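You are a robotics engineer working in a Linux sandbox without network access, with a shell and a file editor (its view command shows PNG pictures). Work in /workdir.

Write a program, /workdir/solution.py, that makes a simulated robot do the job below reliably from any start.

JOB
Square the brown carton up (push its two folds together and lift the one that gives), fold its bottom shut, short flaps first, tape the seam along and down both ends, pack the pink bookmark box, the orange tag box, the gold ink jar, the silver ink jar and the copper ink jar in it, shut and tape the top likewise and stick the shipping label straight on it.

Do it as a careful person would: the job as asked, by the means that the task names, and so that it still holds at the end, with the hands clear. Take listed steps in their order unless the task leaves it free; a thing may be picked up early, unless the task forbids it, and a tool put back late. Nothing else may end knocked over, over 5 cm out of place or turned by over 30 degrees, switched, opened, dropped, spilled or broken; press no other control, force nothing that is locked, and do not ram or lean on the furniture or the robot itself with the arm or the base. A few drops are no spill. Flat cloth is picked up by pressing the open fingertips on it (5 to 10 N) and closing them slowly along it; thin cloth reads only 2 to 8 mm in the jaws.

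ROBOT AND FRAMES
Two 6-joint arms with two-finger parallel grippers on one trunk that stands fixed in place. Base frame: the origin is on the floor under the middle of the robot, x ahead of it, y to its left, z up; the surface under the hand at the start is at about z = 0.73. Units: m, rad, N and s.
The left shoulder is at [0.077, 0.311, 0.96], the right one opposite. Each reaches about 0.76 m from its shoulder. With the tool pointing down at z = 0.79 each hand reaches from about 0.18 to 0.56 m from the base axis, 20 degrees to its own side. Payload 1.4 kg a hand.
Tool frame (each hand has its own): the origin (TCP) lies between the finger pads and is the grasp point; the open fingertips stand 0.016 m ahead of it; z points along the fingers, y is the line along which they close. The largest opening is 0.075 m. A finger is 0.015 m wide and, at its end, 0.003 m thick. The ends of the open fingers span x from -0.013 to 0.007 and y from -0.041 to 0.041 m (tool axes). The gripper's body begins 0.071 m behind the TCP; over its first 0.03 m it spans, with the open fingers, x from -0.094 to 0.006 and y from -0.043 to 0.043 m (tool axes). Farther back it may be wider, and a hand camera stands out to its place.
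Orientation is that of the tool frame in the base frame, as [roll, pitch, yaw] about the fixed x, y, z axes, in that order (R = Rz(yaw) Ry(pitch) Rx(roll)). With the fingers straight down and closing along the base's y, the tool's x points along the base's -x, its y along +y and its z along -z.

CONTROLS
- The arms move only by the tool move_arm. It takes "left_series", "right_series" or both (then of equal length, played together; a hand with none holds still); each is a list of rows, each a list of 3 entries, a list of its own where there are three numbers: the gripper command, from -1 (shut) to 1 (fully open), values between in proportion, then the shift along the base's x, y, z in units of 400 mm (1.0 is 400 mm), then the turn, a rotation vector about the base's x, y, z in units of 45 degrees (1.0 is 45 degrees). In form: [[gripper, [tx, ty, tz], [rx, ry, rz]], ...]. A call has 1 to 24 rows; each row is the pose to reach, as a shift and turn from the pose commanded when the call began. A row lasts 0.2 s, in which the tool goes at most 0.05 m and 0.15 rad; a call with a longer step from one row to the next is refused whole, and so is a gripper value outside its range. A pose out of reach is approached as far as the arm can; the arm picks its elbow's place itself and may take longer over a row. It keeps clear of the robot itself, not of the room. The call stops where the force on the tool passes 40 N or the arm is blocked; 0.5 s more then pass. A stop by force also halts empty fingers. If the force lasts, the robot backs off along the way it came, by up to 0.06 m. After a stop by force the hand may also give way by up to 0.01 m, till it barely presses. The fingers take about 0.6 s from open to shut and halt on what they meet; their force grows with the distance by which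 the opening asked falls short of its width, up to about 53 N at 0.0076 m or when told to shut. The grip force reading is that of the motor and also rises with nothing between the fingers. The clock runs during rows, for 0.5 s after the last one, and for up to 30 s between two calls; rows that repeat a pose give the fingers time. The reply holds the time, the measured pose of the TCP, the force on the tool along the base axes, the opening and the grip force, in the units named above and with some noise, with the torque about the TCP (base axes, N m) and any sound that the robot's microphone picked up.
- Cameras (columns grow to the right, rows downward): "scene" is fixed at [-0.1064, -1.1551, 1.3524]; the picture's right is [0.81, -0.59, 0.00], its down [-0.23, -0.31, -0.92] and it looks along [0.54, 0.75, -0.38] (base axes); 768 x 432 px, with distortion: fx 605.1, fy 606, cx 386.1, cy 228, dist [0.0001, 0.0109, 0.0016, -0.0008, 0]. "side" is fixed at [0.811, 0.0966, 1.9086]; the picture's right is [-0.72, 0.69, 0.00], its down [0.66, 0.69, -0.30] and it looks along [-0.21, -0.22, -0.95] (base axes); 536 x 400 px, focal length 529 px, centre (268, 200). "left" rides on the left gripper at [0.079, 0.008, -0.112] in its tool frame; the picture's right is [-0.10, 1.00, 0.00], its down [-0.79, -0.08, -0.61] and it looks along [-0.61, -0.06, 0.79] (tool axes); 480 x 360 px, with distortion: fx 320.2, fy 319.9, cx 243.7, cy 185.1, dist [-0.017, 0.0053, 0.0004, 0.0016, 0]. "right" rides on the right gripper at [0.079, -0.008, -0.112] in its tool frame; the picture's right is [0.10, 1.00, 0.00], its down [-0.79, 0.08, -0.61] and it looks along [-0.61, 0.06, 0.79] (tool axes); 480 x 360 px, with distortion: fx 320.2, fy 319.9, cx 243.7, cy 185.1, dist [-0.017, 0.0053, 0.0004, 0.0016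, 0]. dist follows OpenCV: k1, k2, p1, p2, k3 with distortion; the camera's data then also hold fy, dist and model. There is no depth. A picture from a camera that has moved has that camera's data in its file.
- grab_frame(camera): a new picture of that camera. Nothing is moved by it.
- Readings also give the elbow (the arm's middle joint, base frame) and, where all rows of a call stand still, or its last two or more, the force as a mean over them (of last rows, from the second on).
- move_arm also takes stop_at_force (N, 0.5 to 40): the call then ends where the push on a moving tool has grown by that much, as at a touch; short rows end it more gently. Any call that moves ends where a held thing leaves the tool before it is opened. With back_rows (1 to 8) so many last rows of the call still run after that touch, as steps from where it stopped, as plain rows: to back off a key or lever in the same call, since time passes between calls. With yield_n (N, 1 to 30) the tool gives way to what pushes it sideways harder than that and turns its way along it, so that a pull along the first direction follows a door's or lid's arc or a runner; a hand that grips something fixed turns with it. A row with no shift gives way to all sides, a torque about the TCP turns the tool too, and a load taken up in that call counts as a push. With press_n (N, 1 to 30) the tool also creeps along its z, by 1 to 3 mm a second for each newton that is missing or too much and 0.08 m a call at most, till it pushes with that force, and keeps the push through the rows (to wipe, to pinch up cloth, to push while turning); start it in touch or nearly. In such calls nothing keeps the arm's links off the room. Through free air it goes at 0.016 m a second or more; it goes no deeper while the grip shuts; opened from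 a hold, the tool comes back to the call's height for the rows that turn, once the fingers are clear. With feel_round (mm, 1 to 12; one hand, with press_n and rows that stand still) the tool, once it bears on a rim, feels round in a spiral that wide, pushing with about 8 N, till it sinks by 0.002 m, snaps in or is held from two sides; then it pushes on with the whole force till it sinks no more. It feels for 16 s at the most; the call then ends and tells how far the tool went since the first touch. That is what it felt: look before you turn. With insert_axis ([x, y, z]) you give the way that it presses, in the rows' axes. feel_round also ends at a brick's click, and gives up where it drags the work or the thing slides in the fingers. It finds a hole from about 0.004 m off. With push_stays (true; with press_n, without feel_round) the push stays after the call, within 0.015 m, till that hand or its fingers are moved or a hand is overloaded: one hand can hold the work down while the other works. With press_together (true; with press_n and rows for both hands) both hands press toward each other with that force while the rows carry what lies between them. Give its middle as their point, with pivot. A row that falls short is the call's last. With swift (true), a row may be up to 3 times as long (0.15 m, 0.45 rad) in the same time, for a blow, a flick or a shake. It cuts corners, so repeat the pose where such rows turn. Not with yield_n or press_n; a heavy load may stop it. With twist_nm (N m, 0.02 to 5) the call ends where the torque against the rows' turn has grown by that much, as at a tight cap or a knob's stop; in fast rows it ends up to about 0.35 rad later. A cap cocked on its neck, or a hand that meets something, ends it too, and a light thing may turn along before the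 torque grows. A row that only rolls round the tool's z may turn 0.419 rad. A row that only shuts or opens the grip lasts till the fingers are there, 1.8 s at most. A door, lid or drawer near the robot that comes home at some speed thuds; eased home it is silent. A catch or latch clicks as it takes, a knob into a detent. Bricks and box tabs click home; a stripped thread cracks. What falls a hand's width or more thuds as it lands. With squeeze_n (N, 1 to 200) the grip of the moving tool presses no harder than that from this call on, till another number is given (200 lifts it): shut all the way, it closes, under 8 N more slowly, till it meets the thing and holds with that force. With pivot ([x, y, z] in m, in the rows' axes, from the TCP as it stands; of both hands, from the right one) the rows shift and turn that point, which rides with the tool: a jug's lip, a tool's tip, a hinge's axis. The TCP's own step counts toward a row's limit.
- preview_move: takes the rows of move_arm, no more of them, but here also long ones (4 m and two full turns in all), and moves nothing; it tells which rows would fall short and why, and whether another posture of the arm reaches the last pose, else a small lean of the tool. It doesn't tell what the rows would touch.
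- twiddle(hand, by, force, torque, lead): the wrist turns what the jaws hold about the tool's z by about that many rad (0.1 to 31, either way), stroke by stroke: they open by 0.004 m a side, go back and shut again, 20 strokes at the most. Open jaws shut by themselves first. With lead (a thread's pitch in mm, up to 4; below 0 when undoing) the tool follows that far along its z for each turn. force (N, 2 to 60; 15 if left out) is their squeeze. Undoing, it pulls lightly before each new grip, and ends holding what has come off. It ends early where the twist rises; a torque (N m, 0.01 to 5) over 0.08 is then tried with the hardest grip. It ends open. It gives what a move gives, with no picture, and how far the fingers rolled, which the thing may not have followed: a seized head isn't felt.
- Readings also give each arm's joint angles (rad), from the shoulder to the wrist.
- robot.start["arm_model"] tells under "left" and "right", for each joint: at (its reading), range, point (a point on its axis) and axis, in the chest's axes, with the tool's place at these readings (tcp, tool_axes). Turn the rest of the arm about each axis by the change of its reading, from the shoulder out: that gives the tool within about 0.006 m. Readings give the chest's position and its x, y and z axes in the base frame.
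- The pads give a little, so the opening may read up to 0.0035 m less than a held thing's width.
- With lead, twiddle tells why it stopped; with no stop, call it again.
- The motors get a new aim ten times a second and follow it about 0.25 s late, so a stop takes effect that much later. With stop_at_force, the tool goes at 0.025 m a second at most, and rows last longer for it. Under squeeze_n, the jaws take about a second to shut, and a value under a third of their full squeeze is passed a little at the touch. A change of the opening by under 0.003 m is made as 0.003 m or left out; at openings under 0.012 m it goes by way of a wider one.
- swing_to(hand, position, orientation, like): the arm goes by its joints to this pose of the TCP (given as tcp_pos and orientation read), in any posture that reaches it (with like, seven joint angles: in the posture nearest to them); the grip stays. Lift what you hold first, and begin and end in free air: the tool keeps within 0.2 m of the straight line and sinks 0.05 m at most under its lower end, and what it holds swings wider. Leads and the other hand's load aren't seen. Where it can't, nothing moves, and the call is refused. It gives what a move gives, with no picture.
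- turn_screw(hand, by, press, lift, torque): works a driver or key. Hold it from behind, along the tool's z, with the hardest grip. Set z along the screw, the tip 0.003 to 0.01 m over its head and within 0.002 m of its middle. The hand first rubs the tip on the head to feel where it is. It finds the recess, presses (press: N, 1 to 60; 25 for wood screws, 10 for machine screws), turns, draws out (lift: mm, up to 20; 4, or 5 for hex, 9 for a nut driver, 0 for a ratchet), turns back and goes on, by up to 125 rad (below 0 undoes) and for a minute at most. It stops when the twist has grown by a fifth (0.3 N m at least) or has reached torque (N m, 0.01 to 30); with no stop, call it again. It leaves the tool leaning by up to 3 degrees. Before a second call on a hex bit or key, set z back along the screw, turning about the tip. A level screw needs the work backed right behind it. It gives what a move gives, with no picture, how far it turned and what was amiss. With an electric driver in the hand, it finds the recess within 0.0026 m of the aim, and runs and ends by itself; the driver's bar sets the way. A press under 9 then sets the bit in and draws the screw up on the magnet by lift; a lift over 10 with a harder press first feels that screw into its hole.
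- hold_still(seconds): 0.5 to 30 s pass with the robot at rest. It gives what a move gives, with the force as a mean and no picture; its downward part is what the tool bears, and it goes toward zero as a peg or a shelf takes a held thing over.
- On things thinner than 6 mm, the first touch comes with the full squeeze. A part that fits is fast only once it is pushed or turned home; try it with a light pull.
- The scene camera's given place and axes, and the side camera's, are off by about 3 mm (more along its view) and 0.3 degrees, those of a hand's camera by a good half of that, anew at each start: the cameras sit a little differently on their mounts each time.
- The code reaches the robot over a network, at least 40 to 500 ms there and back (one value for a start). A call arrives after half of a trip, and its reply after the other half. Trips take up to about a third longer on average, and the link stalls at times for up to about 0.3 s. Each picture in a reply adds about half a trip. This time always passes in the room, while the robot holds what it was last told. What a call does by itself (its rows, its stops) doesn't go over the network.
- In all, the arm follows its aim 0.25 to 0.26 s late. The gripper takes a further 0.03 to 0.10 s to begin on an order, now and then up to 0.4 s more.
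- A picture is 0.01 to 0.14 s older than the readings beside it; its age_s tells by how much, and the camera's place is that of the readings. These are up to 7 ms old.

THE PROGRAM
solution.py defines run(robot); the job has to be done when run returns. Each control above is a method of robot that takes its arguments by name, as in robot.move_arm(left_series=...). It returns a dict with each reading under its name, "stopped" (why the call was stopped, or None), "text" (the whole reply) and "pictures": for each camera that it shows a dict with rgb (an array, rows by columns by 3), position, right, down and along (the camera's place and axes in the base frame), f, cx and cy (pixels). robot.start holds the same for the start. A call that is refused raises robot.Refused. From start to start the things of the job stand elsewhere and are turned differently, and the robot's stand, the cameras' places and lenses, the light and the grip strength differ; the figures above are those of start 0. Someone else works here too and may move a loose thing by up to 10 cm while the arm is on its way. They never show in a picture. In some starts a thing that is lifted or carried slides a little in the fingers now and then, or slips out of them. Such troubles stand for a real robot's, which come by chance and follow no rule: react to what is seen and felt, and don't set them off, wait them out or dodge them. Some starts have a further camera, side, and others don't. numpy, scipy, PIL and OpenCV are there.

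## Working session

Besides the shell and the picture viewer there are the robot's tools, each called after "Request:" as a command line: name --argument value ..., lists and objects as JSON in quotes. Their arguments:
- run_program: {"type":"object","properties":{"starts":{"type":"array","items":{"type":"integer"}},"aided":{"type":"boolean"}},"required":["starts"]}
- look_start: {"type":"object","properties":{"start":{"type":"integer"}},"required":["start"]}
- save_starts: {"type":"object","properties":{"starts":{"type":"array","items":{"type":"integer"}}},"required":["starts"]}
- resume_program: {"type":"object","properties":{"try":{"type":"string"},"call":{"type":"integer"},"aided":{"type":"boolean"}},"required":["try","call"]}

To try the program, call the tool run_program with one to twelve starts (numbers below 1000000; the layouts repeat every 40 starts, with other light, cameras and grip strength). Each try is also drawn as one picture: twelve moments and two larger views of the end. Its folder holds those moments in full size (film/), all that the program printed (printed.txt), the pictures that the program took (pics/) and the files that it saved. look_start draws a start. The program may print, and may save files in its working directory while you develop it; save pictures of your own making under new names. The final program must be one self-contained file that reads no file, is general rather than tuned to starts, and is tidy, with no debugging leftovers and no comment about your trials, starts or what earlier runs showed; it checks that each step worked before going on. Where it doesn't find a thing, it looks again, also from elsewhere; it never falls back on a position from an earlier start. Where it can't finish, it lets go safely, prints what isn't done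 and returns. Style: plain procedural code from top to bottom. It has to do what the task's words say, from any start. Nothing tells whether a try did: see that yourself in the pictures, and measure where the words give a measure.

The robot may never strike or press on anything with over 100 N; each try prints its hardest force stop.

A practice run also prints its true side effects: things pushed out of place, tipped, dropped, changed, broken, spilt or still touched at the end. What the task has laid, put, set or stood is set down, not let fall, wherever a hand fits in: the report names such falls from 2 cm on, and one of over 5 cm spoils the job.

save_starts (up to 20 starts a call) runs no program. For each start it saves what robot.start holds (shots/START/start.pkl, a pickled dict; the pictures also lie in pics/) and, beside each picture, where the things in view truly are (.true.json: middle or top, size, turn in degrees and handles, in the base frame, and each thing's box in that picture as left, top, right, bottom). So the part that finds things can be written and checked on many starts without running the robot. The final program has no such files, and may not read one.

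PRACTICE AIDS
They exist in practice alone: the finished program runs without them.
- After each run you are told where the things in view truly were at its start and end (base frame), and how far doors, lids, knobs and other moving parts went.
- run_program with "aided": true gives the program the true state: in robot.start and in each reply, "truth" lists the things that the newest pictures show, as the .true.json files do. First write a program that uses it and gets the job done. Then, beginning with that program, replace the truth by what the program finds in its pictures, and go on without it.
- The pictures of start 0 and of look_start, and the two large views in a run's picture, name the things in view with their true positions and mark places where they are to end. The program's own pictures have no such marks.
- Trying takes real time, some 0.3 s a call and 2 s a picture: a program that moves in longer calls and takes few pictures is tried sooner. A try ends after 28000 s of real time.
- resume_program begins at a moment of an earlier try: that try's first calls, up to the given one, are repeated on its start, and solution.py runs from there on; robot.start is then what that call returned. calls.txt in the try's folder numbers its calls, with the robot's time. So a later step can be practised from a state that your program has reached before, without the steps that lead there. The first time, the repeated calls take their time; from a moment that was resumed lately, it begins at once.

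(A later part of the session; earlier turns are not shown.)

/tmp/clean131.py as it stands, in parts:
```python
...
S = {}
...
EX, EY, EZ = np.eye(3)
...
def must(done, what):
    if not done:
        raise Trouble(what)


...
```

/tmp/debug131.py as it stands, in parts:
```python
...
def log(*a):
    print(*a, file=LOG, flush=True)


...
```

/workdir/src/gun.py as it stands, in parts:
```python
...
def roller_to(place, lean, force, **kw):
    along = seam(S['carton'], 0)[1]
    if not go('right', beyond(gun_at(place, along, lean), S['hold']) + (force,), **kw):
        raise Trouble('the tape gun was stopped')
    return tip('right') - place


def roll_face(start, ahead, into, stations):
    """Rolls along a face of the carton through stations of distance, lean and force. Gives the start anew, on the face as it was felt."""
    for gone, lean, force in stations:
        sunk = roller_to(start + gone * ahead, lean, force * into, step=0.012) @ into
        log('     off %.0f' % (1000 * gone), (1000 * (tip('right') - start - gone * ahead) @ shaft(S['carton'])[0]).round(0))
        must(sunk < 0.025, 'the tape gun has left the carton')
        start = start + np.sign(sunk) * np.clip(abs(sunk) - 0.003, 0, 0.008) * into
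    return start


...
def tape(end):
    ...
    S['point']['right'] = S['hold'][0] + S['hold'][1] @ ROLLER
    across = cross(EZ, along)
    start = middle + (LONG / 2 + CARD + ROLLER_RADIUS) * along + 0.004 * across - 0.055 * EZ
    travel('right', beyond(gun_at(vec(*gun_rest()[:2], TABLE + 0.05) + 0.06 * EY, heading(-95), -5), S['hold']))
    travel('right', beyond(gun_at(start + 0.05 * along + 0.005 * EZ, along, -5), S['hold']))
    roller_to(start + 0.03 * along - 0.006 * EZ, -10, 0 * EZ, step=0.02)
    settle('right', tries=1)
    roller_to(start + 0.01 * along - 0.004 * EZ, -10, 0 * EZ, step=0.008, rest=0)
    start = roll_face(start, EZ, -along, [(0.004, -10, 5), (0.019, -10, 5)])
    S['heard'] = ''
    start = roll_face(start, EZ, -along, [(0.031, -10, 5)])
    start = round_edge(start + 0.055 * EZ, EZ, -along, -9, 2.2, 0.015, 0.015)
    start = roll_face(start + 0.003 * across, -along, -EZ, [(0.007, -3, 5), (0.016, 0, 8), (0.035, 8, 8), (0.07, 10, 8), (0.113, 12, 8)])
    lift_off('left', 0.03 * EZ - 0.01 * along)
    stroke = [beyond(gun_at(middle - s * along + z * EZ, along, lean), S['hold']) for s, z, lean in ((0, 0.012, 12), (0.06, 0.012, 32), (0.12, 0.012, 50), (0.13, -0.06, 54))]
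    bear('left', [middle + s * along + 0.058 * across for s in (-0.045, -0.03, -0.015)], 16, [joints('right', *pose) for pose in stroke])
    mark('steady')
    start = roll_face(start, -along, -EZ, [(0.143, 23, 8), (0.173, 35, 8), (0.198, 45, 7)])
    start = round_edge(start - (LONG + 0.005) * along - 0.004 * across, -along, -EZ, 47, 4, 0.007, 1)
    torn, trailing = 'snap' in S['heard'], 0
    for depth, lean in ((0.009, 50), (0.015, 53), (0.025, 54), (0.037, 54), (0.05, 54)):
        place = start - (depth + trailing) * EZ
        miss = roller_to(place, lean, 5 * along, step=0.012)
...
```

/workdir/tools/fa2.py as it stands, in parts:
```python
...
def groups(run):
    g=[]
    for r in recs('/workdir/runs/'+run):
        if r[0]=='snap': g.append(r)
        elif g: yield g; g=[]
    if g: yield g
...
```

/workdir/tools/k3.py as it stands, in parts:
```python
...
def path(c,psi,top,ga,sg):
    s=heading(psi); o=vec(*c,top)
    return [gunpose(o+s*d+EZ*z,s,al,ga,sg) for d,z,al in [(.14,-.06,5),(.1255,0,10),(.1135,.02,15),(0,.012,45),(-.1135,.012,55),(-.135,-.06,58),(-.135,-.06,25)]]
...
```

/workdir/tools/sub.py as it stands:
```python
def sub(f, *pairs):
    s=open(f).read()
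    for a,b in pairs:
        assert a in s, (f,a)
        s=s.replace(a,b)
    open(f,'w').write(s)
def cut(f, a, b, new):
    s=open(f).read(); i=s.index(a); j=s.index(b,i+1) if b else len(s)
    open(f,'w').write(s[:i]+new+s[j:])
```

View /workdir/v/a.png

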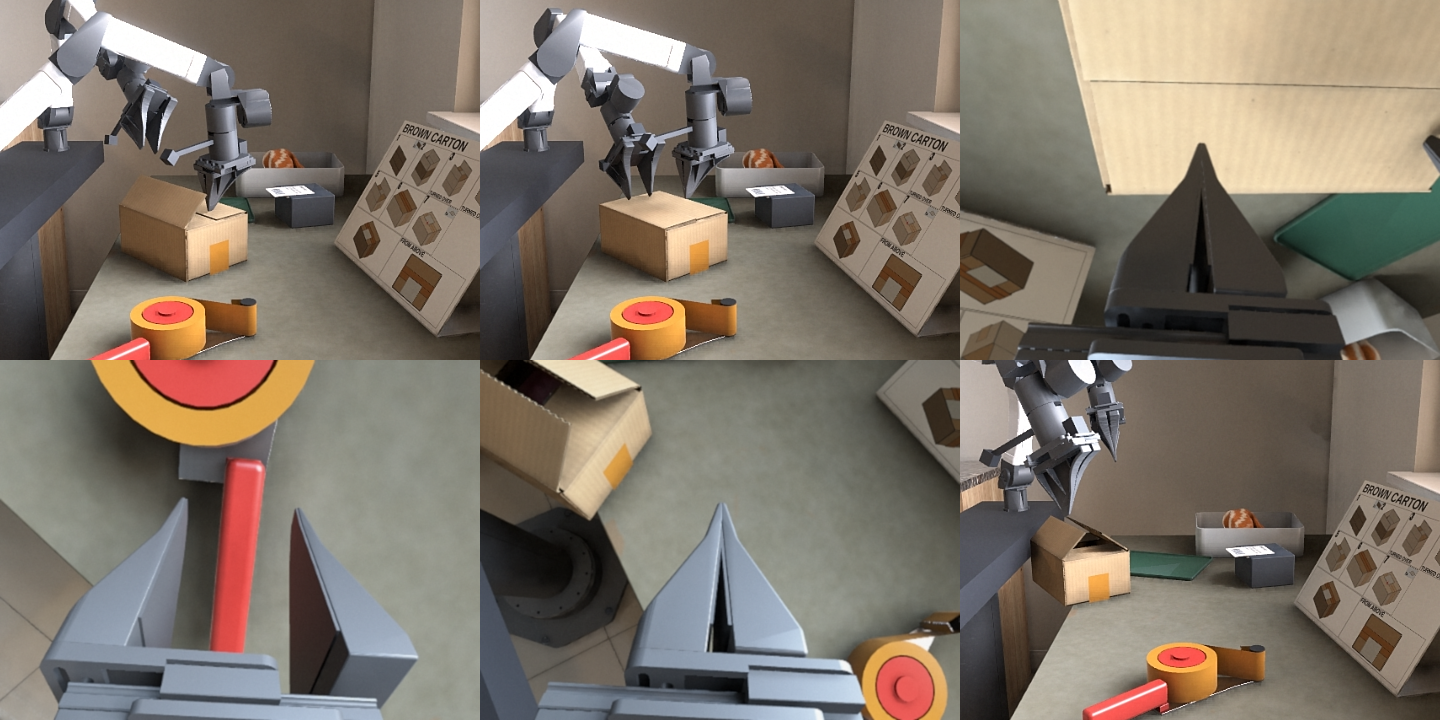

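```bash
cd /workdir && f() { awk -v a=$2 -v b=$3 '$1>=a&&$1<=b{printf "%s:%.1f%s ", $1, $2-p, ($4=="move_arm"?"":"(g)")} {p=$2}' runs/$1/calls.txt; echo; }; f 131_start481 718 793; grep -n "fit gun" runs/130_start460/log.txt | tail -4 | cut -c1-60; awk '/MARK shut/{n++} n==2' runs/130_start460/log.txt | head -75 | grep -v "^ *!\|travel" | cut -c1-80 | awk '{printf "%s | ", $0} NR%3==0{print ""}' | tr -s ' '
```

```text
718:1.5 719:1.2 720:1.2 721:1.7 722:1.0 723:1.8 724:0.1(g) 725:0.2(g) 726:6.5 727:1.0 728:1.0 729:0.1(g) 730:1.5 731:1.7 732:1.0 733:1.8 734:1.5 735:5.5 736:2.4 737:2.2 738:1.0 739:1.2 740:1.2 741:1.4 742:1.2 743:1.2 744:1.2 745:1.0 746:1.0 747:1.1 748:1.0 749:0.9 750:1.0 751:1.0 752:1.0 753:1.0 754:1.0 755:1.6 756:1.2 757:1.6 758:1.6 759:1.8 760:1.8 761:6.1 762:1.5 763:1.0 764:1.4 765:1.8 766:2.0 767:2.0 768:1.8 769:1.2 770:1.0 771:1.0 772:1.0 773:1.0 774:1.0 775:1.0 776:1.0 777:1.0 778:1.0 779:1.0 780:1.0 781:1.1 782:6.9 783:5.4 784:2.0 785:2.0 786:1.4 787:1.2 788:1.2 789:1.8 790:1.0 791:3.6 792:4.8 793:4.5 
401:  fit gun [ 0.439  -0.557  45.1814] found 0.88 doubt 1.7
983:  fit gun [ 0.4401 -0.5565 43.9444] found 0.83 doubt 1.7
1224:  fit gun [ 0.4416 -0.5534 43.8722] found 0.84 doubt 1.
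1236:  fit gun [ 0.5095 -0.468   8.0555] found 0.55 doubt 2.
MARK shutting and taping the bottom 331 | STEP turning the carton over 331 675.9 | aim left 0.0 [ 0.23 -0.77 -0.59] 0.44 | 
 #332 l [ 354. 22. 1041.] e [-2. -1. 0.] F [-4. 3. -3.] w0.0/20 | see #334 0 ['sc', 'le'] found 0.89 [ 426. -193. 857.] yaw -43 open 88 [90. 90 | #335 l [383. 362. 990.] e [-2. 4. 0.] F [2. 0. 2.] w0.0/20 | 
 #336 l [ 280. -120. 869.] e [-15. 8. 33.] F [-2. 1. 1.] w0.0/20 | #337 l [ 293. -127. 833.] e [-1. 1. -2.] F [-1. 2. 2.] w0.0/20 | #338 r [ 501. -321. 833.] e [-1. 1. -2.] F [-2. 3. 0.] w0.0/39 | 
 #339 r [ 505. -322. 839.] e [ 2. -1. 4.] F [-3. 3. 1.] w0.0/40 | see #341 0 ['sc', 'le'] found 0.77 [ 426. -190. 857.] yaw -42 open 88 [90. 90 | #342 l [ 312. -144. 839.] e [0. 0. 4.] F [-2. 2. 2.] w0.0/20 | 
 #342 r [ 484. -304. 833.] e [-2. 2. -3.] F [ 3. -3. -2.] w0.0/39 | #343 l [ 315. -144. 839.] e [2. 1. 4.] F [-9. 9. 2.] w0.0/20 | #343 r [ 481. -300. 831.] e [-3. 4. -4.] F [ 9. -7. 2.] w0.0/39 | 
 #344 l [ 317. -140. 866.] e [ 4. 5. -10.] F [-3. 3. -3.] w0.0/20 | #344 r [ 480. -298. 873.] e [-4. 6. -2.] F [ 5. -4. -2.] w0.0/39 | #345 l [ 318. -140. 888.] e [ 5. 5. -7.] F [-3. 3. -2.] w0.0/20 | 
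 #345 r [ 481. -298. 894.] e [-3. 6. -1.] F [ 6. -6. -1.] w0.0/39 | #346 l [ 331. -146. 897.] e [4. 3. 2.] F [-6. 8. 2.] w0.0/20 | #346 r [ 482. -317. 898.] e [-2. 4. 3.] F [ 1. -1. 0.] w0.0/39 | 
 #347 l [ 346. -151. 899.] e [3. 1. 4.] F [-6. 7. 1.] w0.0/20 | #347 r [ 481. -335. 895.] e [-3. 3. -0.] F [ 1. -2. -0.] w0.0/39 | #348 l [ 340. -152. 857.] e [-3. -1. 6.] F [-9. 9. 1.] w0.0/21 | 
 #348 r [ 479. -333. 863.] e [-5. 4. 13.] F [ 4. -7. 5.] w0.0/39 | #349 l [ 339. -153. 853.] e [-4. -2. 3.] F [-2. 3. 2.] w0.0/21 | #349 r [ 480. -339. 848.] e [-4. -2. -3.] F [-2. 2. 2.] w0.0/39 | 
 #350 l [ 320. -126. 845.] e [-5. 1. -6.] F [ 1. -3. -2.] w0.0/20 | #350 r [ 502. -363. 853.] e [ 0. -1. 3.] F [-4. 5. 1.] w0.0/39 | aim left 0.0 [ 0.23 -0.77 -0.59] 0.44 | 
 #351 l [362. -13. 995.] e [2. 2. 3.] F [-0. 1. -2.] w0.0/21 | see #353 0 ['sc', 'le'] found 0.91 [ 420. -239. 808.] yaw -50 open 88 [90. 90 | #354 l [384. 359. 989.] e [-1. 1. -1.] F [3. 1. 2.] w0.0/20 | 
round cost 2.0 [2] | #355 r [ 428. -457. 869.] e [ 57. -28. 85.] F [ 2. -3. -0.] w35.0/0 | #356 r [ 366. -425. 779.] e [-5. 4. -5.] F [0. 0. 1.] w35.0/0 | 
anchor right | #357 r [ 367. -426. 779.] e [-4. 3. -5.] F [ 0. -0. 2.] w35.0/0 | #358 r [ 372. -428. 784.] e [ 1. 0. -0.] F [-0. 1. -2.] w35.0/0 | 
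 #359 r [ 421. -384. 777.] e [-2. 1. 1.] F [ 0. -1. 1.] w35.0/0 | #360 r [ 422. -384. 776.] e [-1. 1. -0.] F [-1. -0. 2.] w3.0/18 | #361 r [ 307. -252. 897.] e [-12. -90. 5.] F [-3. 0. -2.] w3.0/18 | 
 #362 r [ 315. -162. 891.] e [-3. 0. -1.] F [ 2. -0. -1.] w3.0/18 | #363 r [ 316. -158. 883.] e [-2. 4. 12.] F [-2. -3. 13.] w3.0/18 | #364 r [ 317. -157. 883.] e [-2. 5. 12.] F [-5. -0. 13.] w34.8/0 | 
 #365 r [ 318. -166. 946.] e [0. 4. 3.] F [ 0. 0. -2.] w35.0/0 | aim left 0.0 [ 0.23 -0.77 -0.59] 0.44 | #366 l [356. 16. 964.] e [-4. 1. -2.] F [-2. 2. -2.] w0.0/21 | 
 see #368 0 ['sc', 'le'] found 0.92 [ 441. -197. 783.] yaw 177 open 88 [90. 90 | #369 l [383. 358. 989.] e [-2. 1. -1.] F [3. 0. 2.] w0.0/20 | round cost 0.0 [0] | 
 #370 r [ 316. -160. 970.] e [-15. 11. 31.] F [-2. 0. 0.] w35.0/0 | #371 r [ 330. -171. 937.] e [-2. -0. -2.] F [1. 1. 1.] w35.0/0 | #372 r [ 331. -171. 937.] e [-1. -0. -3.] F [ 3. -0. -0.] w35.0/0 | 
 #373 r [ 330. -152. 878.] e [-1. 1. -1.] F [-0. -0. 2.] w35.0/0 | #374 r [ 331. -152. 877.] e [-1. 1. -2.] F [-1. -1. 2.] w3.0/18 | #375 r [376. -92. 889.] e [-5. -0. -8.] F [-2. -2. 0.] w3.0/18 | 
 #376 r [382. -91. 877.] e [1. 1. 2.] F [ 0. -1. 5.] w3.0/17 | #377 r [381. -92. 874.] e [ 0. 0. -2.] F [-1. -1. 2.] w35.0/0 | #378 r [ 370. -103. 942.] e [0. 2. 3.] F [-2. 1. -3.] w35.0/0 | 
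aim left 0.0 [ 0.23 -0.77 -0.59] 0.44 | #379 l [358. 16. 965.] e [-3. 1. -1.] F [-4. 2. -1.] w0.0/20 | see #381 0 ['sc', 'le'] found 0.77 [ 430. -200. 783.] yaw 132 open 88 [90. 90 | 
```

```bash
cd /workdir && cat > tools/ed.py <<'EOF'
import glob,re,sys,os,collections
import numpy as np
first=[];rows=[]
for run in sorted(sum([glob.glob('/workdir/runs/%s_start*'%b) for b in sys.argv[1:]],[])):
    L=open(run+'/log.txt').read().split('\n'); cur=None
    for l in L:
        m=re.match(r'\s+off (\d+) \[\s*(\S+)\s+(\S+)\s+(\S+?)\s*\]',l)
        if m:
            g=int(m.group(1))
            if g==4: cur=dict(run=os.path.basename(run),off={},e1=[],e2=[],w=[],end=''); rows.append(cur)
            cur['off'][g]=[float(x) for x in m.groups()[1:]]
        m=re.match(r'\s+edge (\S+) past (\S+) sunk (\S+)',l)
        if m: cur['e2' if 7 in cur['off'] else 'e1'].append([int(x) for x in m.groups()])
        if cur and not cur['end']:
            m=re.match(r'\s+#\d+ r .* w([\d.]+)/',l)
            if m: cur['w'].append(float(m.group(1)))
            if l.startswith('TROUBLE'): cur['end']=l[8:50]
            if l.startswith('heard'): cur['end']='ok'
print(len(rows))
for r in rows:
    if r['end']!='ok' or (r['e1'] and (len(r['e1'])>9 or r['e1'][-1][2]<=15)) or max(r['w'])-min(r['w'])>0.7:
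        print(r['run'],r['end'],len(r['e1']),r['e1'][-1:],'w',min(r['w']),max(r['w']),' '.join('%d:%d,%d,%d'%(g,*v) for g,v in r['off'].items()),len(r['e2']))
ok=[r for r in rows if r['end']=='ok']
print(collections.Counter(len(r['e1']) for r in ok), collections.Counter(len(r['e2']) for r in ok))
print('last past',np.percentile([r['e1'][-1][1] for r in ok],[0,5,50,95,100]))
for g in ok[0]['off']: print(g,[np.percentile([r['off'][g][i] for r in ok],[0,5,50,95,100]).round().astype(int).tolist() for i in range(3)])
EOF
python3 tools/ed.py 119 123 124 127 130
```

```text
115
119_start335 285 the tape gun has left the carton 8 [[14, 16, 8]] w 22.0 22.0 4:3,1,-11 19:1,-1,-9 31:0,-1,-7 7:16,-7,-15 16:32,-12,-13 35:51,-27,-26 0
119_start336 343 the tape gun has left the carton 8 [[14, 19, 7]] w 22.0 22.0 4:3,2,-7 19:2,1,-12 31:2,2,-11 7:24,-9,-19 16:32,-26,-42 0
119_start336 ok 10 [[23, 14, 30]] w 22.0 22.0 4:4,3,-6 19:2,2,-7 31:2,1,-7 7:-14,-1,-3 16:-7,-1,-3 35:4,-1,-2 70:7,-2,-2 113:7,-3,-2 143:1,-4,0 173:2,0,1 198:3,0,1 6
123_start353 516 the tape gun did not come round the ca 10 [[23, 16, 22]] w 21.9 21.9 4:6,1,-5 19:3,1,-6 31:3,1,-9 7:-12,-7,-3 16:-5,-7,-4 35:1,-5,-2 70:5,-4,-1 113:6,-5,-1 143:5,-4,-1 173:9,-4,0 198:11,-6,2 12
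123_start361 ok 10 [[23, 16, 31]] w 21.8 21.8 4:2,4,-5 19:1,2,-5 31:1,2,-7 7:-20,-6,-6 16:-18,-6,-5 35:-6,-5,-2 70:-2,-4,-2 113:-1,-5,-2 143:0,-5,-1 173:6,-5,-1 198:8,-6,1 6
124_start393 ok 10 [[23, 15, 24]] w 21.8 21.8 4:7,1,-8 19:3,1,-7 31:3,1,-8 7:-14,-3,-2 16:-6,-4,-3 35:3,-4,-2 70:6,-3,-2 113:6,-5,-2 143:3,-4,-1 173:6,-4,-1 198:7,-6,0 7
124_start406 ok 10 [[23, 13, 29]] w 21.8 21.8 4:5,3,-4 19:2,2,-5 31:2,2,-5 7:-14,-2,-4 16:-6,-2,-3 35:2,-2,-1 70:5,-3,0 113:5,-1,0 143:2,1,2 173:2,4,4 198:3,3,4 6
130_start461 ok 11 [[27, 19, 28]] w 21.9 21.9 4:2,2,-8 19:1,1,-7 31:1,2,-7 7:-21,-3,-4 16:-13,-4,-4 35:0,-4,-2 70:6,-3,-2 113:4,-2,-1 143:-1,-2,-1 173:3,-2,-1 198:6,-4,0 7
130_start466 430 the tape gun has left the carton 1 [[-18, -20, 16]] w 22.2 22.6 4:-7,0,-3 19:-15,-2,-6 31:-23,-4,-4 7:0,-18,-22 16:5,-26,-28 0Traceback (most recent call last):
  File "/workdir/tools/ed.py", line 22, in <module>
    print(r['run'],r['end'],len(r['e1']),r['e1'][-1:],'w',min(r['w']),max(r['w']),' '.join('%d:%d,%d,%d'%(g,*v) for g,v in r['off'].items()),len(r['e2']))
                                                          ~~~^^^^^^^^
ValueError: min() iterable argument is empty
```

```bash
cd /workdir && sed -i "s/    if r\['end'\]!='ok' or/    r['w']=r['w'] or [0]\n    if r['end']!='ok' or/" tools/ed.py && python3 tools/ed.py 119 123 124 127 130 | tail -13; python3 - <<'EOF'
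import cv2,numpy as np
a=cv2.imread('/workdir/runs/131_start481/pics/840_scene.png'); b=cv2.imread('/workdir/runs/131_start481/pics/841_left.png'); c=cv2.imread('/workdir/runs/131_start481/pics/842_side.png'); d=cv2.imread('/workdir/runs/131_start481/pics/844_right.png')
a=cv2.resize(a[170:300,190:363],(480,360),interpolation=cv2.INTER_CUBIC)
cv2.imwrite('/workdir/v/a.png',np.vstack([np.hstack([a,b]),np.hstack([cv2.resize(c,(480,360)),d])]))
EOF
```

```text
Counter({8: 51, 7: 31, 9: 17, 6: 6, 10: 4, 11: 1}) Counter({5: 47, 6: 46, 7: 11, 4: 4, 8: 1, 9: 1})
last past [ 3.    4.45  9.   14.   19.  ]
4 [[-15, 0, 2, 6, 8], [-3, -1, 1, 3, 4], [-13, -10, -7, -4, -3]]
19 [[-25, -1, 1, 3, 4], [-6, -2, 1, 3, 3], [-15, -12, -7, -4, -2]]
31 [[-17, -1, 1, 3, 3], [-5, -2, 1, 3, 3], [-13, -12, -8, -4, 4]]
7 [[-23, -22, -18, -13, -9], [-7, -6, -4, -1, -1], [-9, -6, -3, -1, 0]]
16 [[-18, -14, -9, -3, 1], [-7, -6, -4, -2, -1], [-5, -4, -3, -2, -1]]
35 [[-7, -3, 3, 9, 16], [-6, -4, -3, -1, 0], [-4, -2, -2, 0, 0]]
70 [[-6, -1, 6, 12, 16], [-6, -4, -2, 0, 1], [-3, -2, -1, 0, 1]]
113 [[-4, -1, 5, 10, 14], [-6, -5, -3, 0, 1], [-3, -2, -1, 1, 2]]
143 [[-4, -2, 2, 5, 7], [-5, -5, -2, 0, 2], [-2, -2, 0, 2, 3]]
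173 [[-5, -2, 3, 8, 15], [-15, -5, -1, 3, 5], [-3, -2, 1, 5, 6]]
198 [[1, 2, 5, 9, 14], [-15, -6, -2, 2, 3], [-3, -1, 2, 4, 6]]
```

View /workdir/v/a.png

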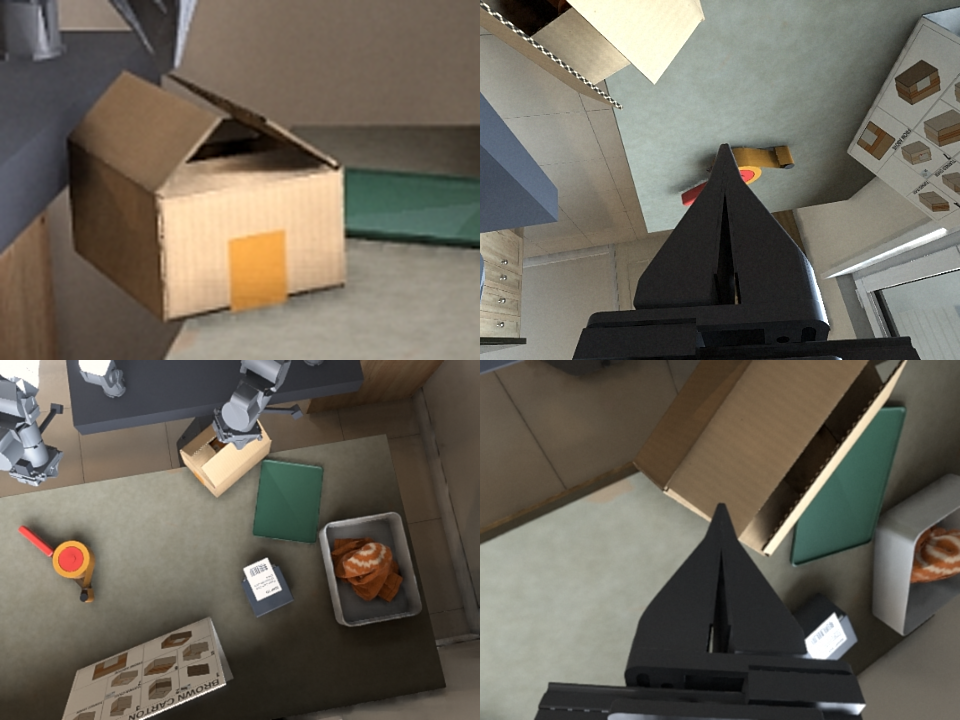

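```bash
cd /workdir && cat > tools/rip.py <<'EOF'
import glob,re,sys,os,collections
rows=[]
for run in sorted(sum([glob.glob('/workdir/runs/%s_start*'%b) for b in sys.argv[1:]],[])):
    L=open(run+'/log.txt').read().split('\n'); cur=None; last=''
    for l in L:
        if re.match(r'\s+#\d+',l): last='.'
        if 'heard:' in l: last='S' if 'snap' in l else 'r' if 'rip' in l else '?'
        m=re.match(r'\s+(off|edge|near) (\S+)',l)
        if m:
            if m.group(1)=='off' and m.group(2)=='4': cur=[os.path.basename(run),'','']; rows.append(cur)
            if m.group(1)=='off' and m.group(2) in ('7','143'): cur[1]+='|'
            if m.group(1)=='edge' and m.group(2)=='-18' or m.group(1)=='near' and m.group(2)=='0.009': cur[1]+='|'
            cur[1]+=last
        if cur and not cur[2]:
            if l.startswith('TROUBLE'): cur[2]=l[8:45]
            if l.startswith('heard'): cur[2]='ok'
for k in range(3):
    print(collections.Counter(r[1].split('|')[k] if k!=1 else r[1].split('|')[k].count('r') for r in rows if r[2]=='ok'))
for r in rows:
    if r[2]!='ok' or r[1].split('|')[2].count('r')<3: print(*r)
EOF
python3 tools/rip.py 113 119 123 124 127 130
```

```text
Counter({'.rr': 37, '.r.': 24, 'rS.': 22, 'Sr.': 16, 'rSr': 14, 'rr.': 12, '...': 4, 'r.r': 1})
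Counter({1: 101, 2: 23, 0: 6})
Counter({'r..rr': 66, 'r.rrr': 52, 'rr.rr': 5, 'r....': 2, '.....': 2, 'rrrrr': 1, '.r.rr': 1, 'r...r': 1})
113_start320 ...|........|r....|S..|..r.|rr... ok
113_start324 SS. 1057 the tape gun has left the carton
113_start324 Sr.|r.........|.. 1136 the tape gun has left the carton
113_start324 S.r|r.........|.. 1213 the tape gun has left the carton
113_start332 rSr|.r.........|. 933 the tape gun has left the carton
119_start335 .rr|........|... 285 the tape gun has left the carton
119_start336 ..r|r..r..r.|.. 343 the tape gun has left the carton
119_start336 ...|.........|.....|...|......|r.... ok
119_start348 ...|.........|.....|...|........|..... ok
123_start353 .rr|..r.......|r..rr|rrr|r.r......... 516 the tape gun did not come round t
127_start418 .r.|.r......|r...r|...|S.....|rr.r. ok
130_start463 ...|........|r....|Sr.|......|rr.rS ok
130_start466 ...|.|.. 430 the tape gun has left the carton
130_start466 . 512 the tape gun has left the carton
```

```bash
cd /workdir && cat > tools/ends.py <<'EOF'
"""ends.py BATCH: end frame of each try, cut round the carton"""
import sys,glob,cv2,numpy as np,os
tiles=[]
for run in sorted(glob.glob('/workdir/runs/%s_start*'%sys.argv[1])):
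    a=cv2.imread(sorted(glob.glob(run+'/film/*'))[-1])
    t=cv2.resize(a[140:320,170:410],(400,300),interpolation=cv2.INTER_CUBIC)
    cv2.putText(t,run.split('start')[-1],(5,20),0,0.7,(0,255,255),2); tiles.append(t)
while len(tiles)%4: tiles.append(tiles[0]*0)
cv2.imwrite('/workdir/v/a.png',np.vstack([np.hstack(tiles[i:i+4]) for i in range(0,len(tiles),4)]))
EOF
python3 tools/ends.py 131; ls runs/131_start472/pics | grep png | tail -22 | tr '\n' ' '
```

```text
666_right.png 673_scene.png 693_scene.png 694_left.png 704_scene.png 705_right.png 708_right.png 767_scene.png 768_left.png 770_scene.png 773_right.png 776_left.png 780_left.png 792_scene.png 793_right.png 800_right.png 816_right.png 840_scene.png 841_right.png 845_right.png 848_right.png 859_right.png 
```

View /workdir/v/a.png

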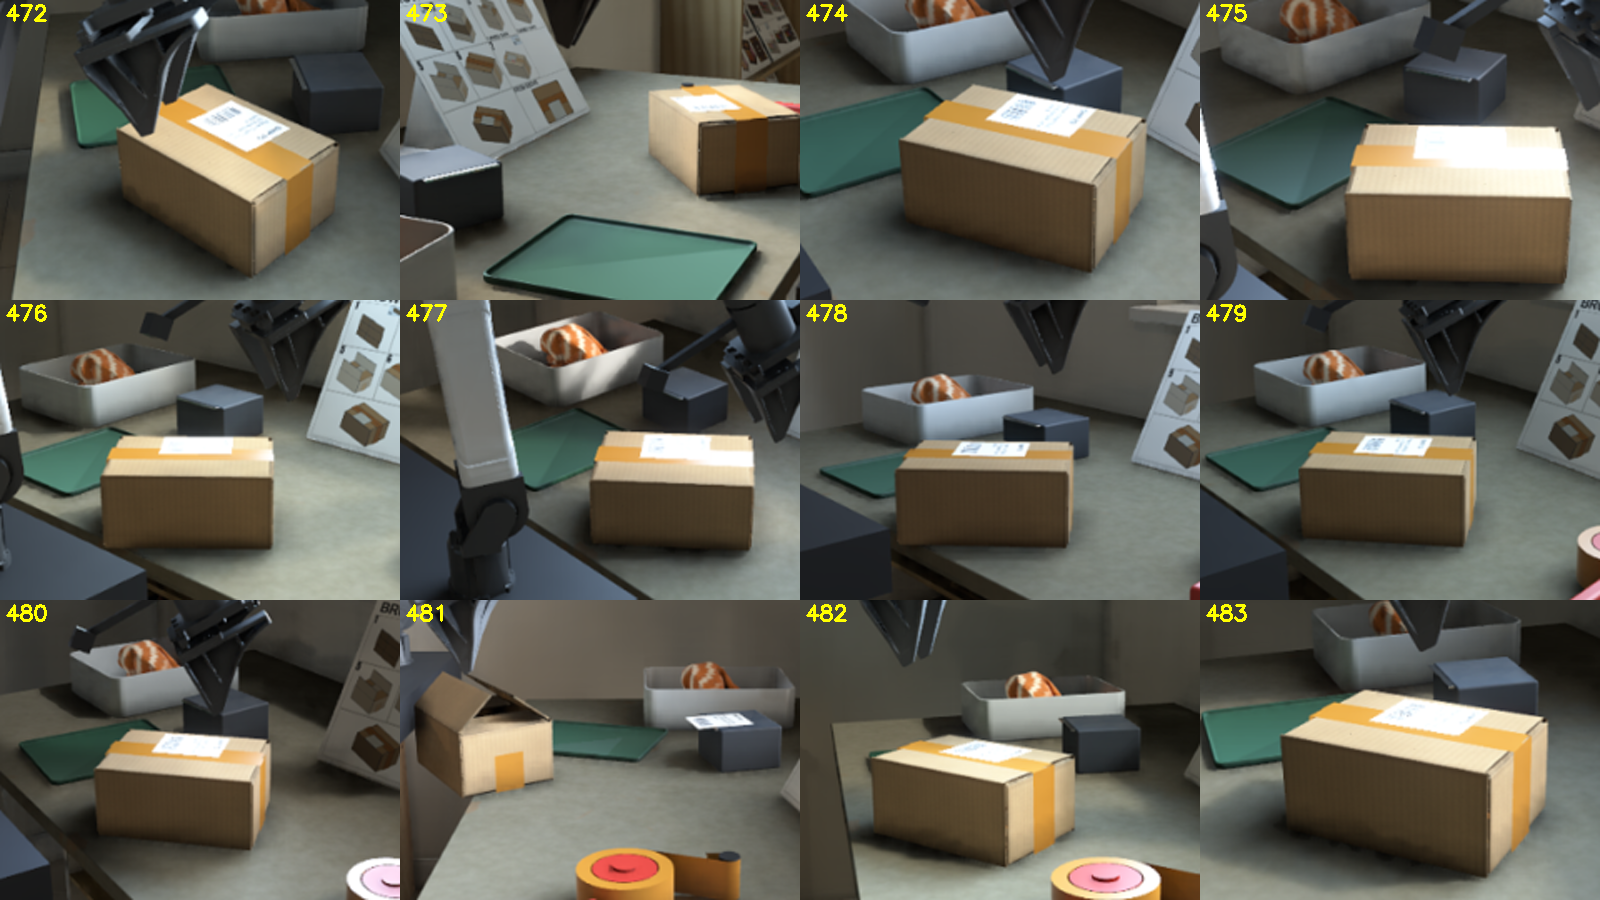

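```bash
cd /workdir && cat > tools/walls.py <<'EOF'
"""walls.py BATCH: both end walls of each try after the last taping"""
import sys,glob,cv2,numpy as np,os,re
tiles=[]
for run in sorted(glob.glob('/workdir/runs/%s_start*'%sys.argv[1])):
    P=sorted((int(os.path.basename(f).split('_')[0]),os.path.basename(f).split('_')[1][:-4],f) for f in glob.glob(run+'/pics/*.png'))
    T=[P[i+1:i+3] for i in range(len(P)-2) if [p[1] for p in P[i:i+3]]==['scene','right','left'] and 2<=P[i+1][0]-P[i][0]<=5 and 3<=P[i+2][0]-P[i+1][0]<=7]
    for n,cam,f in T[-1]:
        t=cv2.resize(cv2.imread(f)[0:250,73:407],(267,200),interpolation=cv2.INTER_AREA)
        cv2.putText(t,'%s %d'%(run.split('start')[-1],n),(5,18),0,0.55,(0,255,255),2); tiles.append(t)
while len(tiles)%6: tiles.append(tiles[0]*0)
cv2.imwrite('/workdir/v/a.png',np.vstack([np.hstack(tiles[i:i+6]) for i in range(0,len(tiles),6)]))
EOF
python3 tools/walls.py 131
```

```text
(no output)
```

View /workdir/v/a.png

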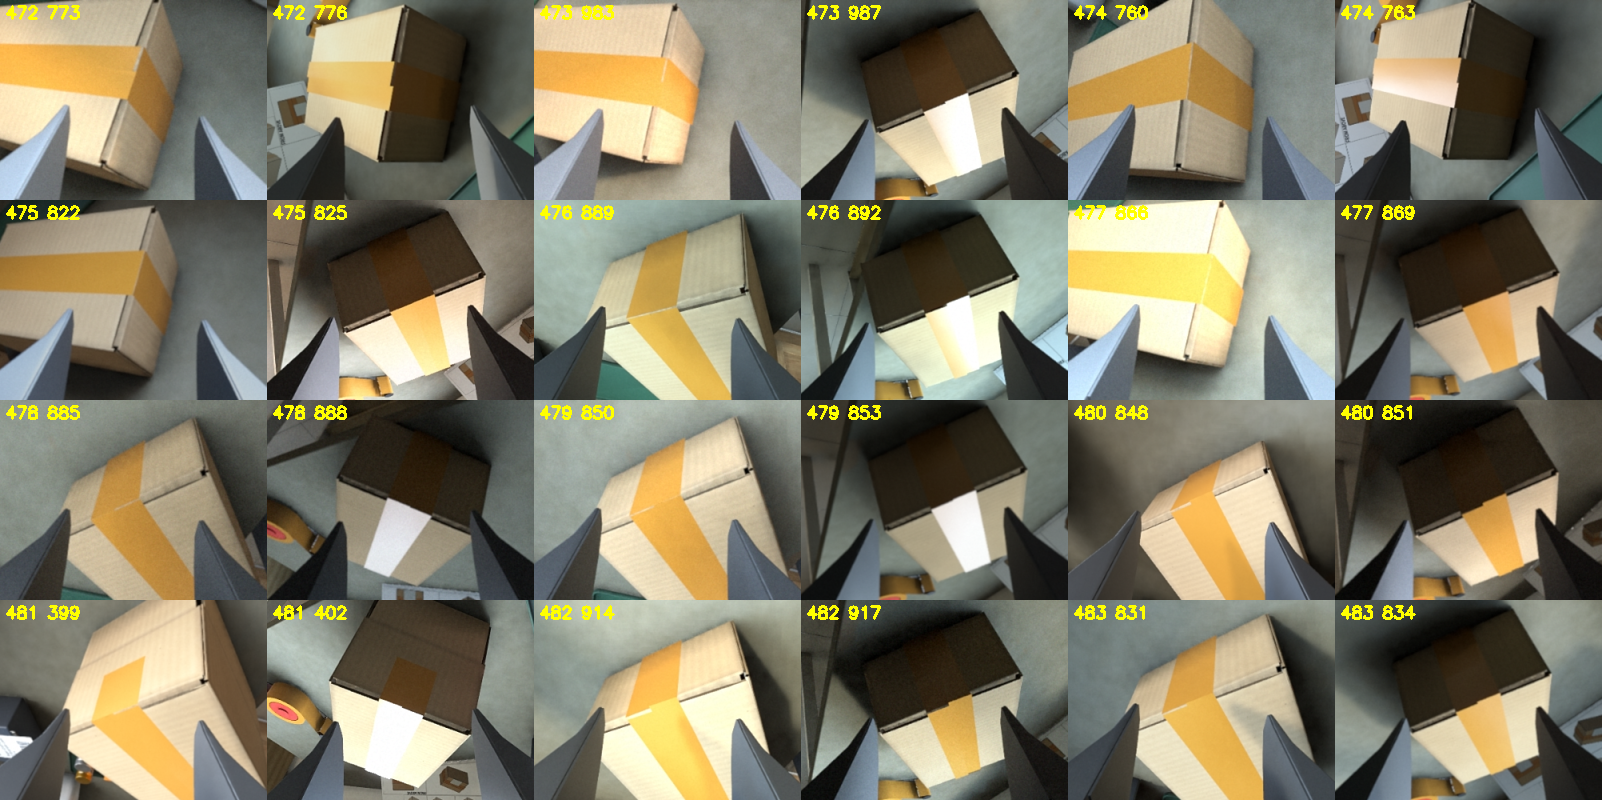

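```bash
cd /workdir && python3 - <<'EOF'
exec(open('tools/sub.py').read())
sub('src/gun.py',
 ("""        sunk = roller_to(start + gone * ahead, lean, force * into, step=0.012) @ into
        log('     off""","""        miss = roller_to(start + gone * ahead, lean, force * into, step=0.012)
        log('     off"""),
 ("""        must(sunk < 0.025, 'the tape gun has left the carton')
        start = start + np.sign(sunk) * np.clip(abs(sunk) - 0.003, 0, 0.008) * into
""","""        must(miss @ into < 0.025, 'the tape gun has left the carton')
        must(miss @ ahead > -0.025, 'the tape gun has caught on the carton')
        start = start + np.sign(miss @ into) * np.clip(abs(miss @ into) - 0.003, 0, 0.008) * into
"""),
 ("""    start = roll_face(start, EZ, -along, [(0.004, -10, 5), (0.019, -10, 5)])
    S['heard'] = ''
    start = roll_face(start, EZ, -along, [(0.031, -10, 5)])
""","""    S['heard'] = ''
    start = roll_face(start, EZ, -along, [(0.004, -10, 5), (0.019, -10, 5)])
    at_first, S['heard'] = S['heard'], ''
    start = roll_face(start, EZ, -along, [(0.031, -10, 5)])
    must(any(sound in at_first + S['heard'] for sound in ('rip', 'snap')), 'the tape does not take hold')
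"""))
EOF
cat src/pack.py
```

```text
# ---------------------------------------------------------------- packing

SIZES = {'pink': vec(0.16, 0.056, 0.024), 'orange': vec(0.11, 0.055, 0.032),
         'gold': vec(0.039, 0.039, 0.04), 'silver': vec(0.039, 0.039, 0.04), 'copper': vec(0.039, 0.039, 0.04)}
JARS = ('gold', 'silver', 'copper')
# Where each thing goes: along the seam, across it and above the floor. The near end stays free for its flap to be creased.
BERTHS = {'pink': vec(0.02, 0.039, 0), 'orange': vec(0.042, -0.026, 0),
          'gold': vec(0.076, 0.033, 0.024), 'silver': vec(0.025, 0.033, 0.024), 'copper': vec(0.062, -0.026, 0.032)}
FLOOR = TABLE + 2 * CARD


def item_holds(name, leans, rolls=(0,), offsets=(0,)):
    """Tool poses on a thing, in its own frame; the hand leans toward its camera, which is on the thing's -x side."""
    depth = SIZES[name][2] / 2 - (0.019 if name in JARS else 0.016)
    holds = [tip_at(vec(offset, 0, depth + 0.02 * abs(np.sin(np.radians(roll)))), rot(EX, roll) @ rot(EY, -lean) @ frame(-EZ, -EX))
             for lean in leans for roll in rolls for offset in offsets]
    return np.array([h[0] for h in holds]), np.array([h[1] for h in holds])


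def spins(name):
    """The turns about the upright that leave a thing as it is."""
    return np.array([rot(EZ, a) for a in range(0, 360, 15 if upright_jar(name) else 180)])


def lift_costs(hand, name, place, axes, holds):
    """For each hold and each spin, the tool's pose on a thing that stands at a place, and what speaks against it."""
    A = axes @ spins(name)
    p, R = place + np.einsum('sij,hj->hsi', A, holds[0]), A[None] @ holds[1][:, None]
    flat, opening = (p.reshape(-1, 3), R.reshape(-1, 3, 3)), min(SIZES[name][1] + 0.022, 0.075)
    off = 0.06 * EZ + 0.008 * unit((place - shoulder(hand)) * vec(1, 1, 0))
    cost = sum(pose_costs(hand, flat[0] + by, flat[1], obstacles(name)[1:], None, opening) for by in (0.003 * EZ, off))
    cost = cost + 300 * np.maximum(TABLE + 0.035 - (flat[0] + flat[1] @ vec(0.079, 0, -0.115))[:, 2], 0)
    return p, R, cost.reshape(p.shape[:2])


def shaft(c):
    """The open carton's walls and flaps as thick blocks, with the axes along and across its seam."""
    along = seam(c, 1)[1]
    A, high = np.stack([along, cross(EZ, along), EZ], 1), (TALL + FLAP) / 2
    middle = c['middle'] * vec(1, 1, 0) + (TABLE + high) * EZ
    return A, [box(middle + side * (half + 0.1) * A[:, i], A, np.r_[np.roll([0.1, 0.3], i), high]) for i, half in enumerate((LONG / 2, WIDE / 2)) for side in (-1, 1)]


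def berth_ways(name, holds):
    """For each hold, the easiest way out of the carton from the thing's berth: its cost and the tool's poses."""
    c = S['carton']
    A, walls = shaft(c)
    size, best = SIZES[name], [(np.inf, None)] * len(holds[0])
    foot = c['middle'] * vec(1, 1, 0) + FLOOR * EZ + A @ BERTHS[name]
    shape, packed = hand_shape('right', size[1] + 0.004)[16:], [S['things'][n][0] for n in SIZES if n != name and n in S['things']]
    rises = np.linspace(0, FLOOR + TALL + FLAP + 0.008 - foot[2], 12)
    for roll, yaw in [(roll * np.sign(BERTHS[name][1]), yaw) for roll in (5, 8, 11, 15, 20, 25) for yaw in ((-8, 0, 8) if name in JARS else (0,))]:
        B = A @ rot(EX, roll) @ rot(EZ, yaw)
        middle = foot + (np.abs(B[2]) @ size / 2) * EZ - np.sin(np.radians(roll)) * size[2] / 2 * A[:, 1]
        for slant, lean in ((0, 0), (0.3, 0), (0, 12)):
            turn = np.array([rot(cross(foot - shoulder('right'), EZ), np.interp(rise, [0.075, 0.18], [0, lean])) @ B for rise in rises])
            R = turn[:, None] @ holds[1]
            p = middle + holds[0] @ turn.swapaxes(1, 2) + rises[:, None, None] * (EZ * (1 - slant) + slant * R[0, :, :, 2] / R[0, :, 2:, 2])
            q = joints('right', p, R)
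            middles, radii, _ = arm_balls('right', q, shape)
            # The wrist would merely come down on a flap's edge, while the fingers would push the carton aside.
            radii[len(shape):] -= 0.007
            clear = (np.minimum(gaps(middles, walls + obstacles('carton', *SIZES)), gaps(middles, packed + walls[:1]) + 0.012) - radii).min((0, 2))
            cost = (np.maximum(0.016 - clear, 0) / 0.004) ** 2 + (np.maximum(0.2 - slack(q).min(0), 0) / 0.1) ** 2 + (roll / 25) ** 2 + lean / 50
            cost[slack(q).min(0) < 0.04] = np.inf
            best = [min(old, (cost[i], list(zip(p[:, i], R[:, i]))), key=lambda b: b[0]) for i, old in enumerate(best)]
    return best


def packing_holds(name):
    return item_holds(name, range(-6, 49, 3)) if name in JARS else item_holds(name, range(0, 41, 4), offsets=(-0.015, 0, 0.015))


def surface(place, axes, size):
    """The height of what a thing would stand on there, or None if it is not all on the table or all in the tray."""
    feet = place + np.array([[x, y, 0] for x in (-0.5, 0, 0.5) for y in (-0.5, 0.5)]) * size @ axes.T
    middle, tray, half = S['things']['tray'][0]
    inside = (half[:2] - np.abs((feet - middle) @ tray)[:, :2]).min(1)
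    if inside.min() > 0.016:
        return TABLE + 0.004
    if inside.max() < -0.01 and feet[:, 0].min() > S['edge'] + 0.008:
        return TABLE


def relay_plan(hand, name, goodness):
    """Where a hand had best put a thing for the right one to pack it: cost, the tool's poses at both places, and the thing's new place and turn."""
    place, axes, half = S['things'][name][0]
    if name in JARS:
        holds = item_holds(name, range(0, 55, 9))
    else:
        holds = item_holds(name, range(-30, 51, 10), (-14, -7, 0, 7, 14) if name == 'orange' else (-6, 0, 6), (0,) if name == 'orange' else (-0.025, 0, 0.025))
    p, R, take = lift_costs(hand, name, place, axes, holds)
    take += (4 * (holds[1][:, 2, 1] / 0.24) ** 2 + 30 * np.abs((holds[0] + holds[1] @ TIP)[:, 0]))[:, None]
    if take.min() > 40:
        return np.inf, hand, None, None, None
    others, spots = [b for n, boxes in S['things'].items() if n not in (name, 'tray') for b in boxes], []
    for x in np.arange(0.27, 0.56, 0.02):
        for y in np.arange(-0.12, 0.16, 0.02):
            for yaw in (0,) if upright_jar(name) else range(-30, 91, 15):
                A = rot(EZ, yaw)
                z = surface(vec(x, y, 0), A, 2 * half)
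                if z and gaps(vec(x, y, z + half[2]) + np.linspace(-1, 1, 5)[:, None] * (half[0] - half[1]) * A[:, 0], others).min() > half[1] + 0.018:
                    reach = [np.linalg.norm((vec(x, y, 0) - shoulder(h))[:2]) for h in HANDS]
                    spots.append((max((reach[0] - 0.03) * (hand == 'left'), reach[1], 0.4) + 0.0003 * abs(yaw - 20), vec(x, y, z + half[2]), A))
    best, spots = (np.inf, hand, None, None, None), sorted(spots, key=lambda s: s[0])
    for _, spot, A in spots[:60:5 if upright_jar(name) else 2]:
        p2, R2, put = lift_costs(hand, name, spot, A, holds)
        i = (take.min(1) + put.min(1)).argmin()
        cost = take[i].min() + put[i].min() + (lift_costs('right', name, spot, A, packing_holds(name))[2].min(1) + goodness).min()
        if cost < best[0]:
            best = cost, hand, (p[i, take[i].argmin()], R[i, take[i].argmin()]), (p2[i, put[i].argmin()], R2[i, put[i].argmin()]), vec(*spot[:2], bearing(A[:, 0]))
    return best


def pick(hand, name, at):
    """Takes a thing up with the tool at this pose."""
    open_to(hand, min(SIZES[name][1] + 0.022, 0.075))
    travel(hand, shifted(at, 0.05 * EZ))
    settle(hand, tries=2)
    off = recheck(name, hand)
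    must(off, 'the %s was moved' % TITLES[name])
    at, (place, axes, half) = within(off, at), S['things'][name][0]
    go(hand, shifted(at, 0.028 * EZ), step=0.015)
    settle(hand, tol=0.004, tries=1)
    go(hand, at, step=0.006)
    settle(hand, tol=0.003, tries=2)
    must(pose(hand)[0][2] < at[0][2] + 0.011, 'the fingers do not get round the %s' % TITLES[name])
    must(abs(grip(hand, 0, rows=5, squeeze_n=25) - SIZES[name][1] + 0.001) < 0.005, 'the fingers missed the %s' % TITLES[name])
    del S['things'][name]
    line = place + np.linspace(-1, 1, 5)[:, None] * (half[0] - half[1]) * axes[:, 0]
    S['held'][hand] = np.c_[(line - at[0]) @ at[1], np.full(5, half[2])]
    S['load'][hand], S['taken'][hand] = vec(0, 0, 0.016, 0.8), (name, at)
    must(withdraw(hand, 0.06 * EZ, 0.015), 'the %s slipped from the fingers' % TITLES[name])


def release(hand, name, at, opening):
    S['load'][hand] = np.zeros(4)
    go(hand, shifted(at, -0.002 * EZ), step=0.004)
    must(np.linalg.norm(pose(hand)[0] - at[0]) < 0.02, 'the %s does not go down' % TITLES[name])
    must(width(hand) > SIZES[name][1] - 0.01, 'the %s slipped from the fingers' % TITLES[name])
    grip(hand, SIZES[name][1] + opening)
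    let_off(hand)


def pack(name):
    """Puts a thing into the carton with the right hand; where that cannot take it well, it is brought nearer first."""
    if name not in S['things']:
        seek(name, [picture(camera) for camera in S['fixed']])
    view_carton()
    holds = packing_holds(name)
    ways = berth_ways(name, holds)
    goodness = np.array([w[0] for w in ways])
    p, R, cost = lift_costs('right', name, *S['things'][name][0][:2], holds)
    if (cost.min(1) + goodness).min() > goodness.min() + 1.5:
        total, hand, take, put, spot = min((relay_plan(hand, name, goodness) for hand in HANDS), key=lambda relay: relay[0])
        log('relay', hand[0] + name, 'cost %.1f' % (total - goodness.min()), spot)
        if total < (cost.min(1) + goodness).min() + 2:
            park('right')
            pick(hand, name, take)
            travel(hand, shifted(put, 0.05 * EZ))
            go(hand, shifted(put, 0.012 * EZ), step=0.015)
            settle(hand, tries=1)
            release(hand, name, put, 0.02)
            withdraw(hand, 0.052 * EZ, 0.02)
            note(name, spot)
            park('left')
            p, R, cost = lift_costs('right', name, *S['things'][name][0][:2], holds)
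    i, j = np.unravel_index((cost + goodness[:, None]).argmin(), cost.shape)
    way = ways[i][1]
    log('pack', name, 'cost %.1f %.1f' % (cost[i, j], goodness[i]))
    if cost[i, j] + goodness[i] > 60:
        del S['things'][name]
        raise Trouble('the %s is out of reach' % TITLES[name])
    pick('right', name, (p[i, j], R[i, j]))
    travel('right', way[-1])
    if see_carton(free='left') > 0.012:
        view_carton()
        way = berth_ways(name, (holds[0][i:i + 1], holds[1][i:i + 1]))[0][1]
        must(way, 'the carton was moved')
        travel('right', way[-1])
    settle('right', tries=2)
    for stretch in way[-2:8:-1], way[8:5:-1], way[5:2:-1], way[2:0:-1]:
        must(go('right', *stretch, step=0.013) and lag('right') < 0.02, 'the %s does not go into the carton' % TITLES[name])
        settle('right', tries=int(stretch[0] is way[8]))
    release('right', name, way[0], 0.009)
    go('right', *way[1:], step=0.012)
    S['packed'].append(name)
    A = shaft(S['carton'])[0]
    note(name, vec(*(S['carton']['middle'] + A @ BERTHS[name])[:2], bearing(A[:, 0])), FLOOR - TABLE + BERTHS[name][2])
    t = truth().get(NAMES[name])
    log('packed', name, t and ((1000 * (t['centre'] - S['carton']['middle']) @ A).round(0), t['centre'][2], t['tilt'], wrap(t['yaw'] - bearing(A[:, 0]), 180)))
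```

```bash
cd /workdir && cat > tools/tt.py <<'EOF'
import glob,re,sys,os,collections
C=collections.defaultdict(list); n=0
for run in sorted(sum([glob.glob('/workdir/runs/%s_start*'%b) for b in sys.argv[1:]],[])):
    L=open(run+'/printed.txt').read().split('\n'); ok=any('packed, taped' in l for l in L); n+=1
    T=[l for l in L if l.startswith('While')]
    name=os.path.basename(run).replace('start','')
    bad=[l for l in L if l.startswith('Not done')]
    step=bad[0][10:].split(';')[0] if bad else None
    seen=set()
    for l in T:
        w,t=l[6:].split(': ',1)
        t=re.sub(r'(pink bookmark|orange tag) box','box',re.sub(r'(gold|silver|copper) ink jar','jar',t)); k=w.split()[0]+': '+t
        if w==step:
            if w not in seen: C[k].append('!'+name)
            seen.add(w)
        else: C[k].append(name)
print(n)
for k,v in sorted(C.items(),key=lambda kv:-len(kv[1])): print(len(v),k,' '.join(x for x in v if x[0]=='!' or len(v)<4))
EOF
python3 tools/tt.py 123 124 127 130 131
```

```text
60
15 packing: the box was moved. 
13 squaring: the fold does not give. !127_417 !127_423
13 packing: the jar was moved. 
7 shutting: the right arm was stopped on its way. !130_468
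5 shutting: the flap does not fold. 
5 packing: the jar slipped from the fingers. 
5 shutting: the carton is not as it should be. !130_471
4 shutting: the fingers missed the flap. 
4 packing: the box slipped from the fingers. 
3 packing: the box does not go down. 123_352 124_394 124_412
3 packing: the fingers do not get round the box. 123_358 123_358 123_359
3 shutting: a flap is still up. 124_406 !127_414 130_467
3 shutting: the tape tore. 124_407 127_418 130_463
3 shutting: the tape gun has left the carton. 130_466 130_466 131_473
2 shutting: the tape gun did not come round the carton's edge. 123_353 !131_481
2 packing: the right arm was stopped on its way. !123_356 127_419
2 shutting: the tape gun slipped from the fingers. !124_400 124_411
2 putting: the right arm was stopped on its way. 124_411 130_467
1 turning: the carton does not come to stand where it should. !123_353
1 packing: the fingers do not get round the jar. 123_357
1 shutting: the left arm finds no free way. 123_361
1 laying: a pose is out of the left arm's reach. !123_366
1 shutting: the left arm does not get where it should. 124_405
1 packing: the left arm was stopped on its way. !127_421
1 finding: the box is not to be found. !127_426
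1 putting: the tape gun slipped from the fingers. 127_429
1 putting: the fingers missed the tape gun. 127_430
1 shutting: the first long flap has jammed. 130_466
1 finding: the jar is not to be found. 130_471
1 shutting: the tape does not run down both ends. 131_482
```

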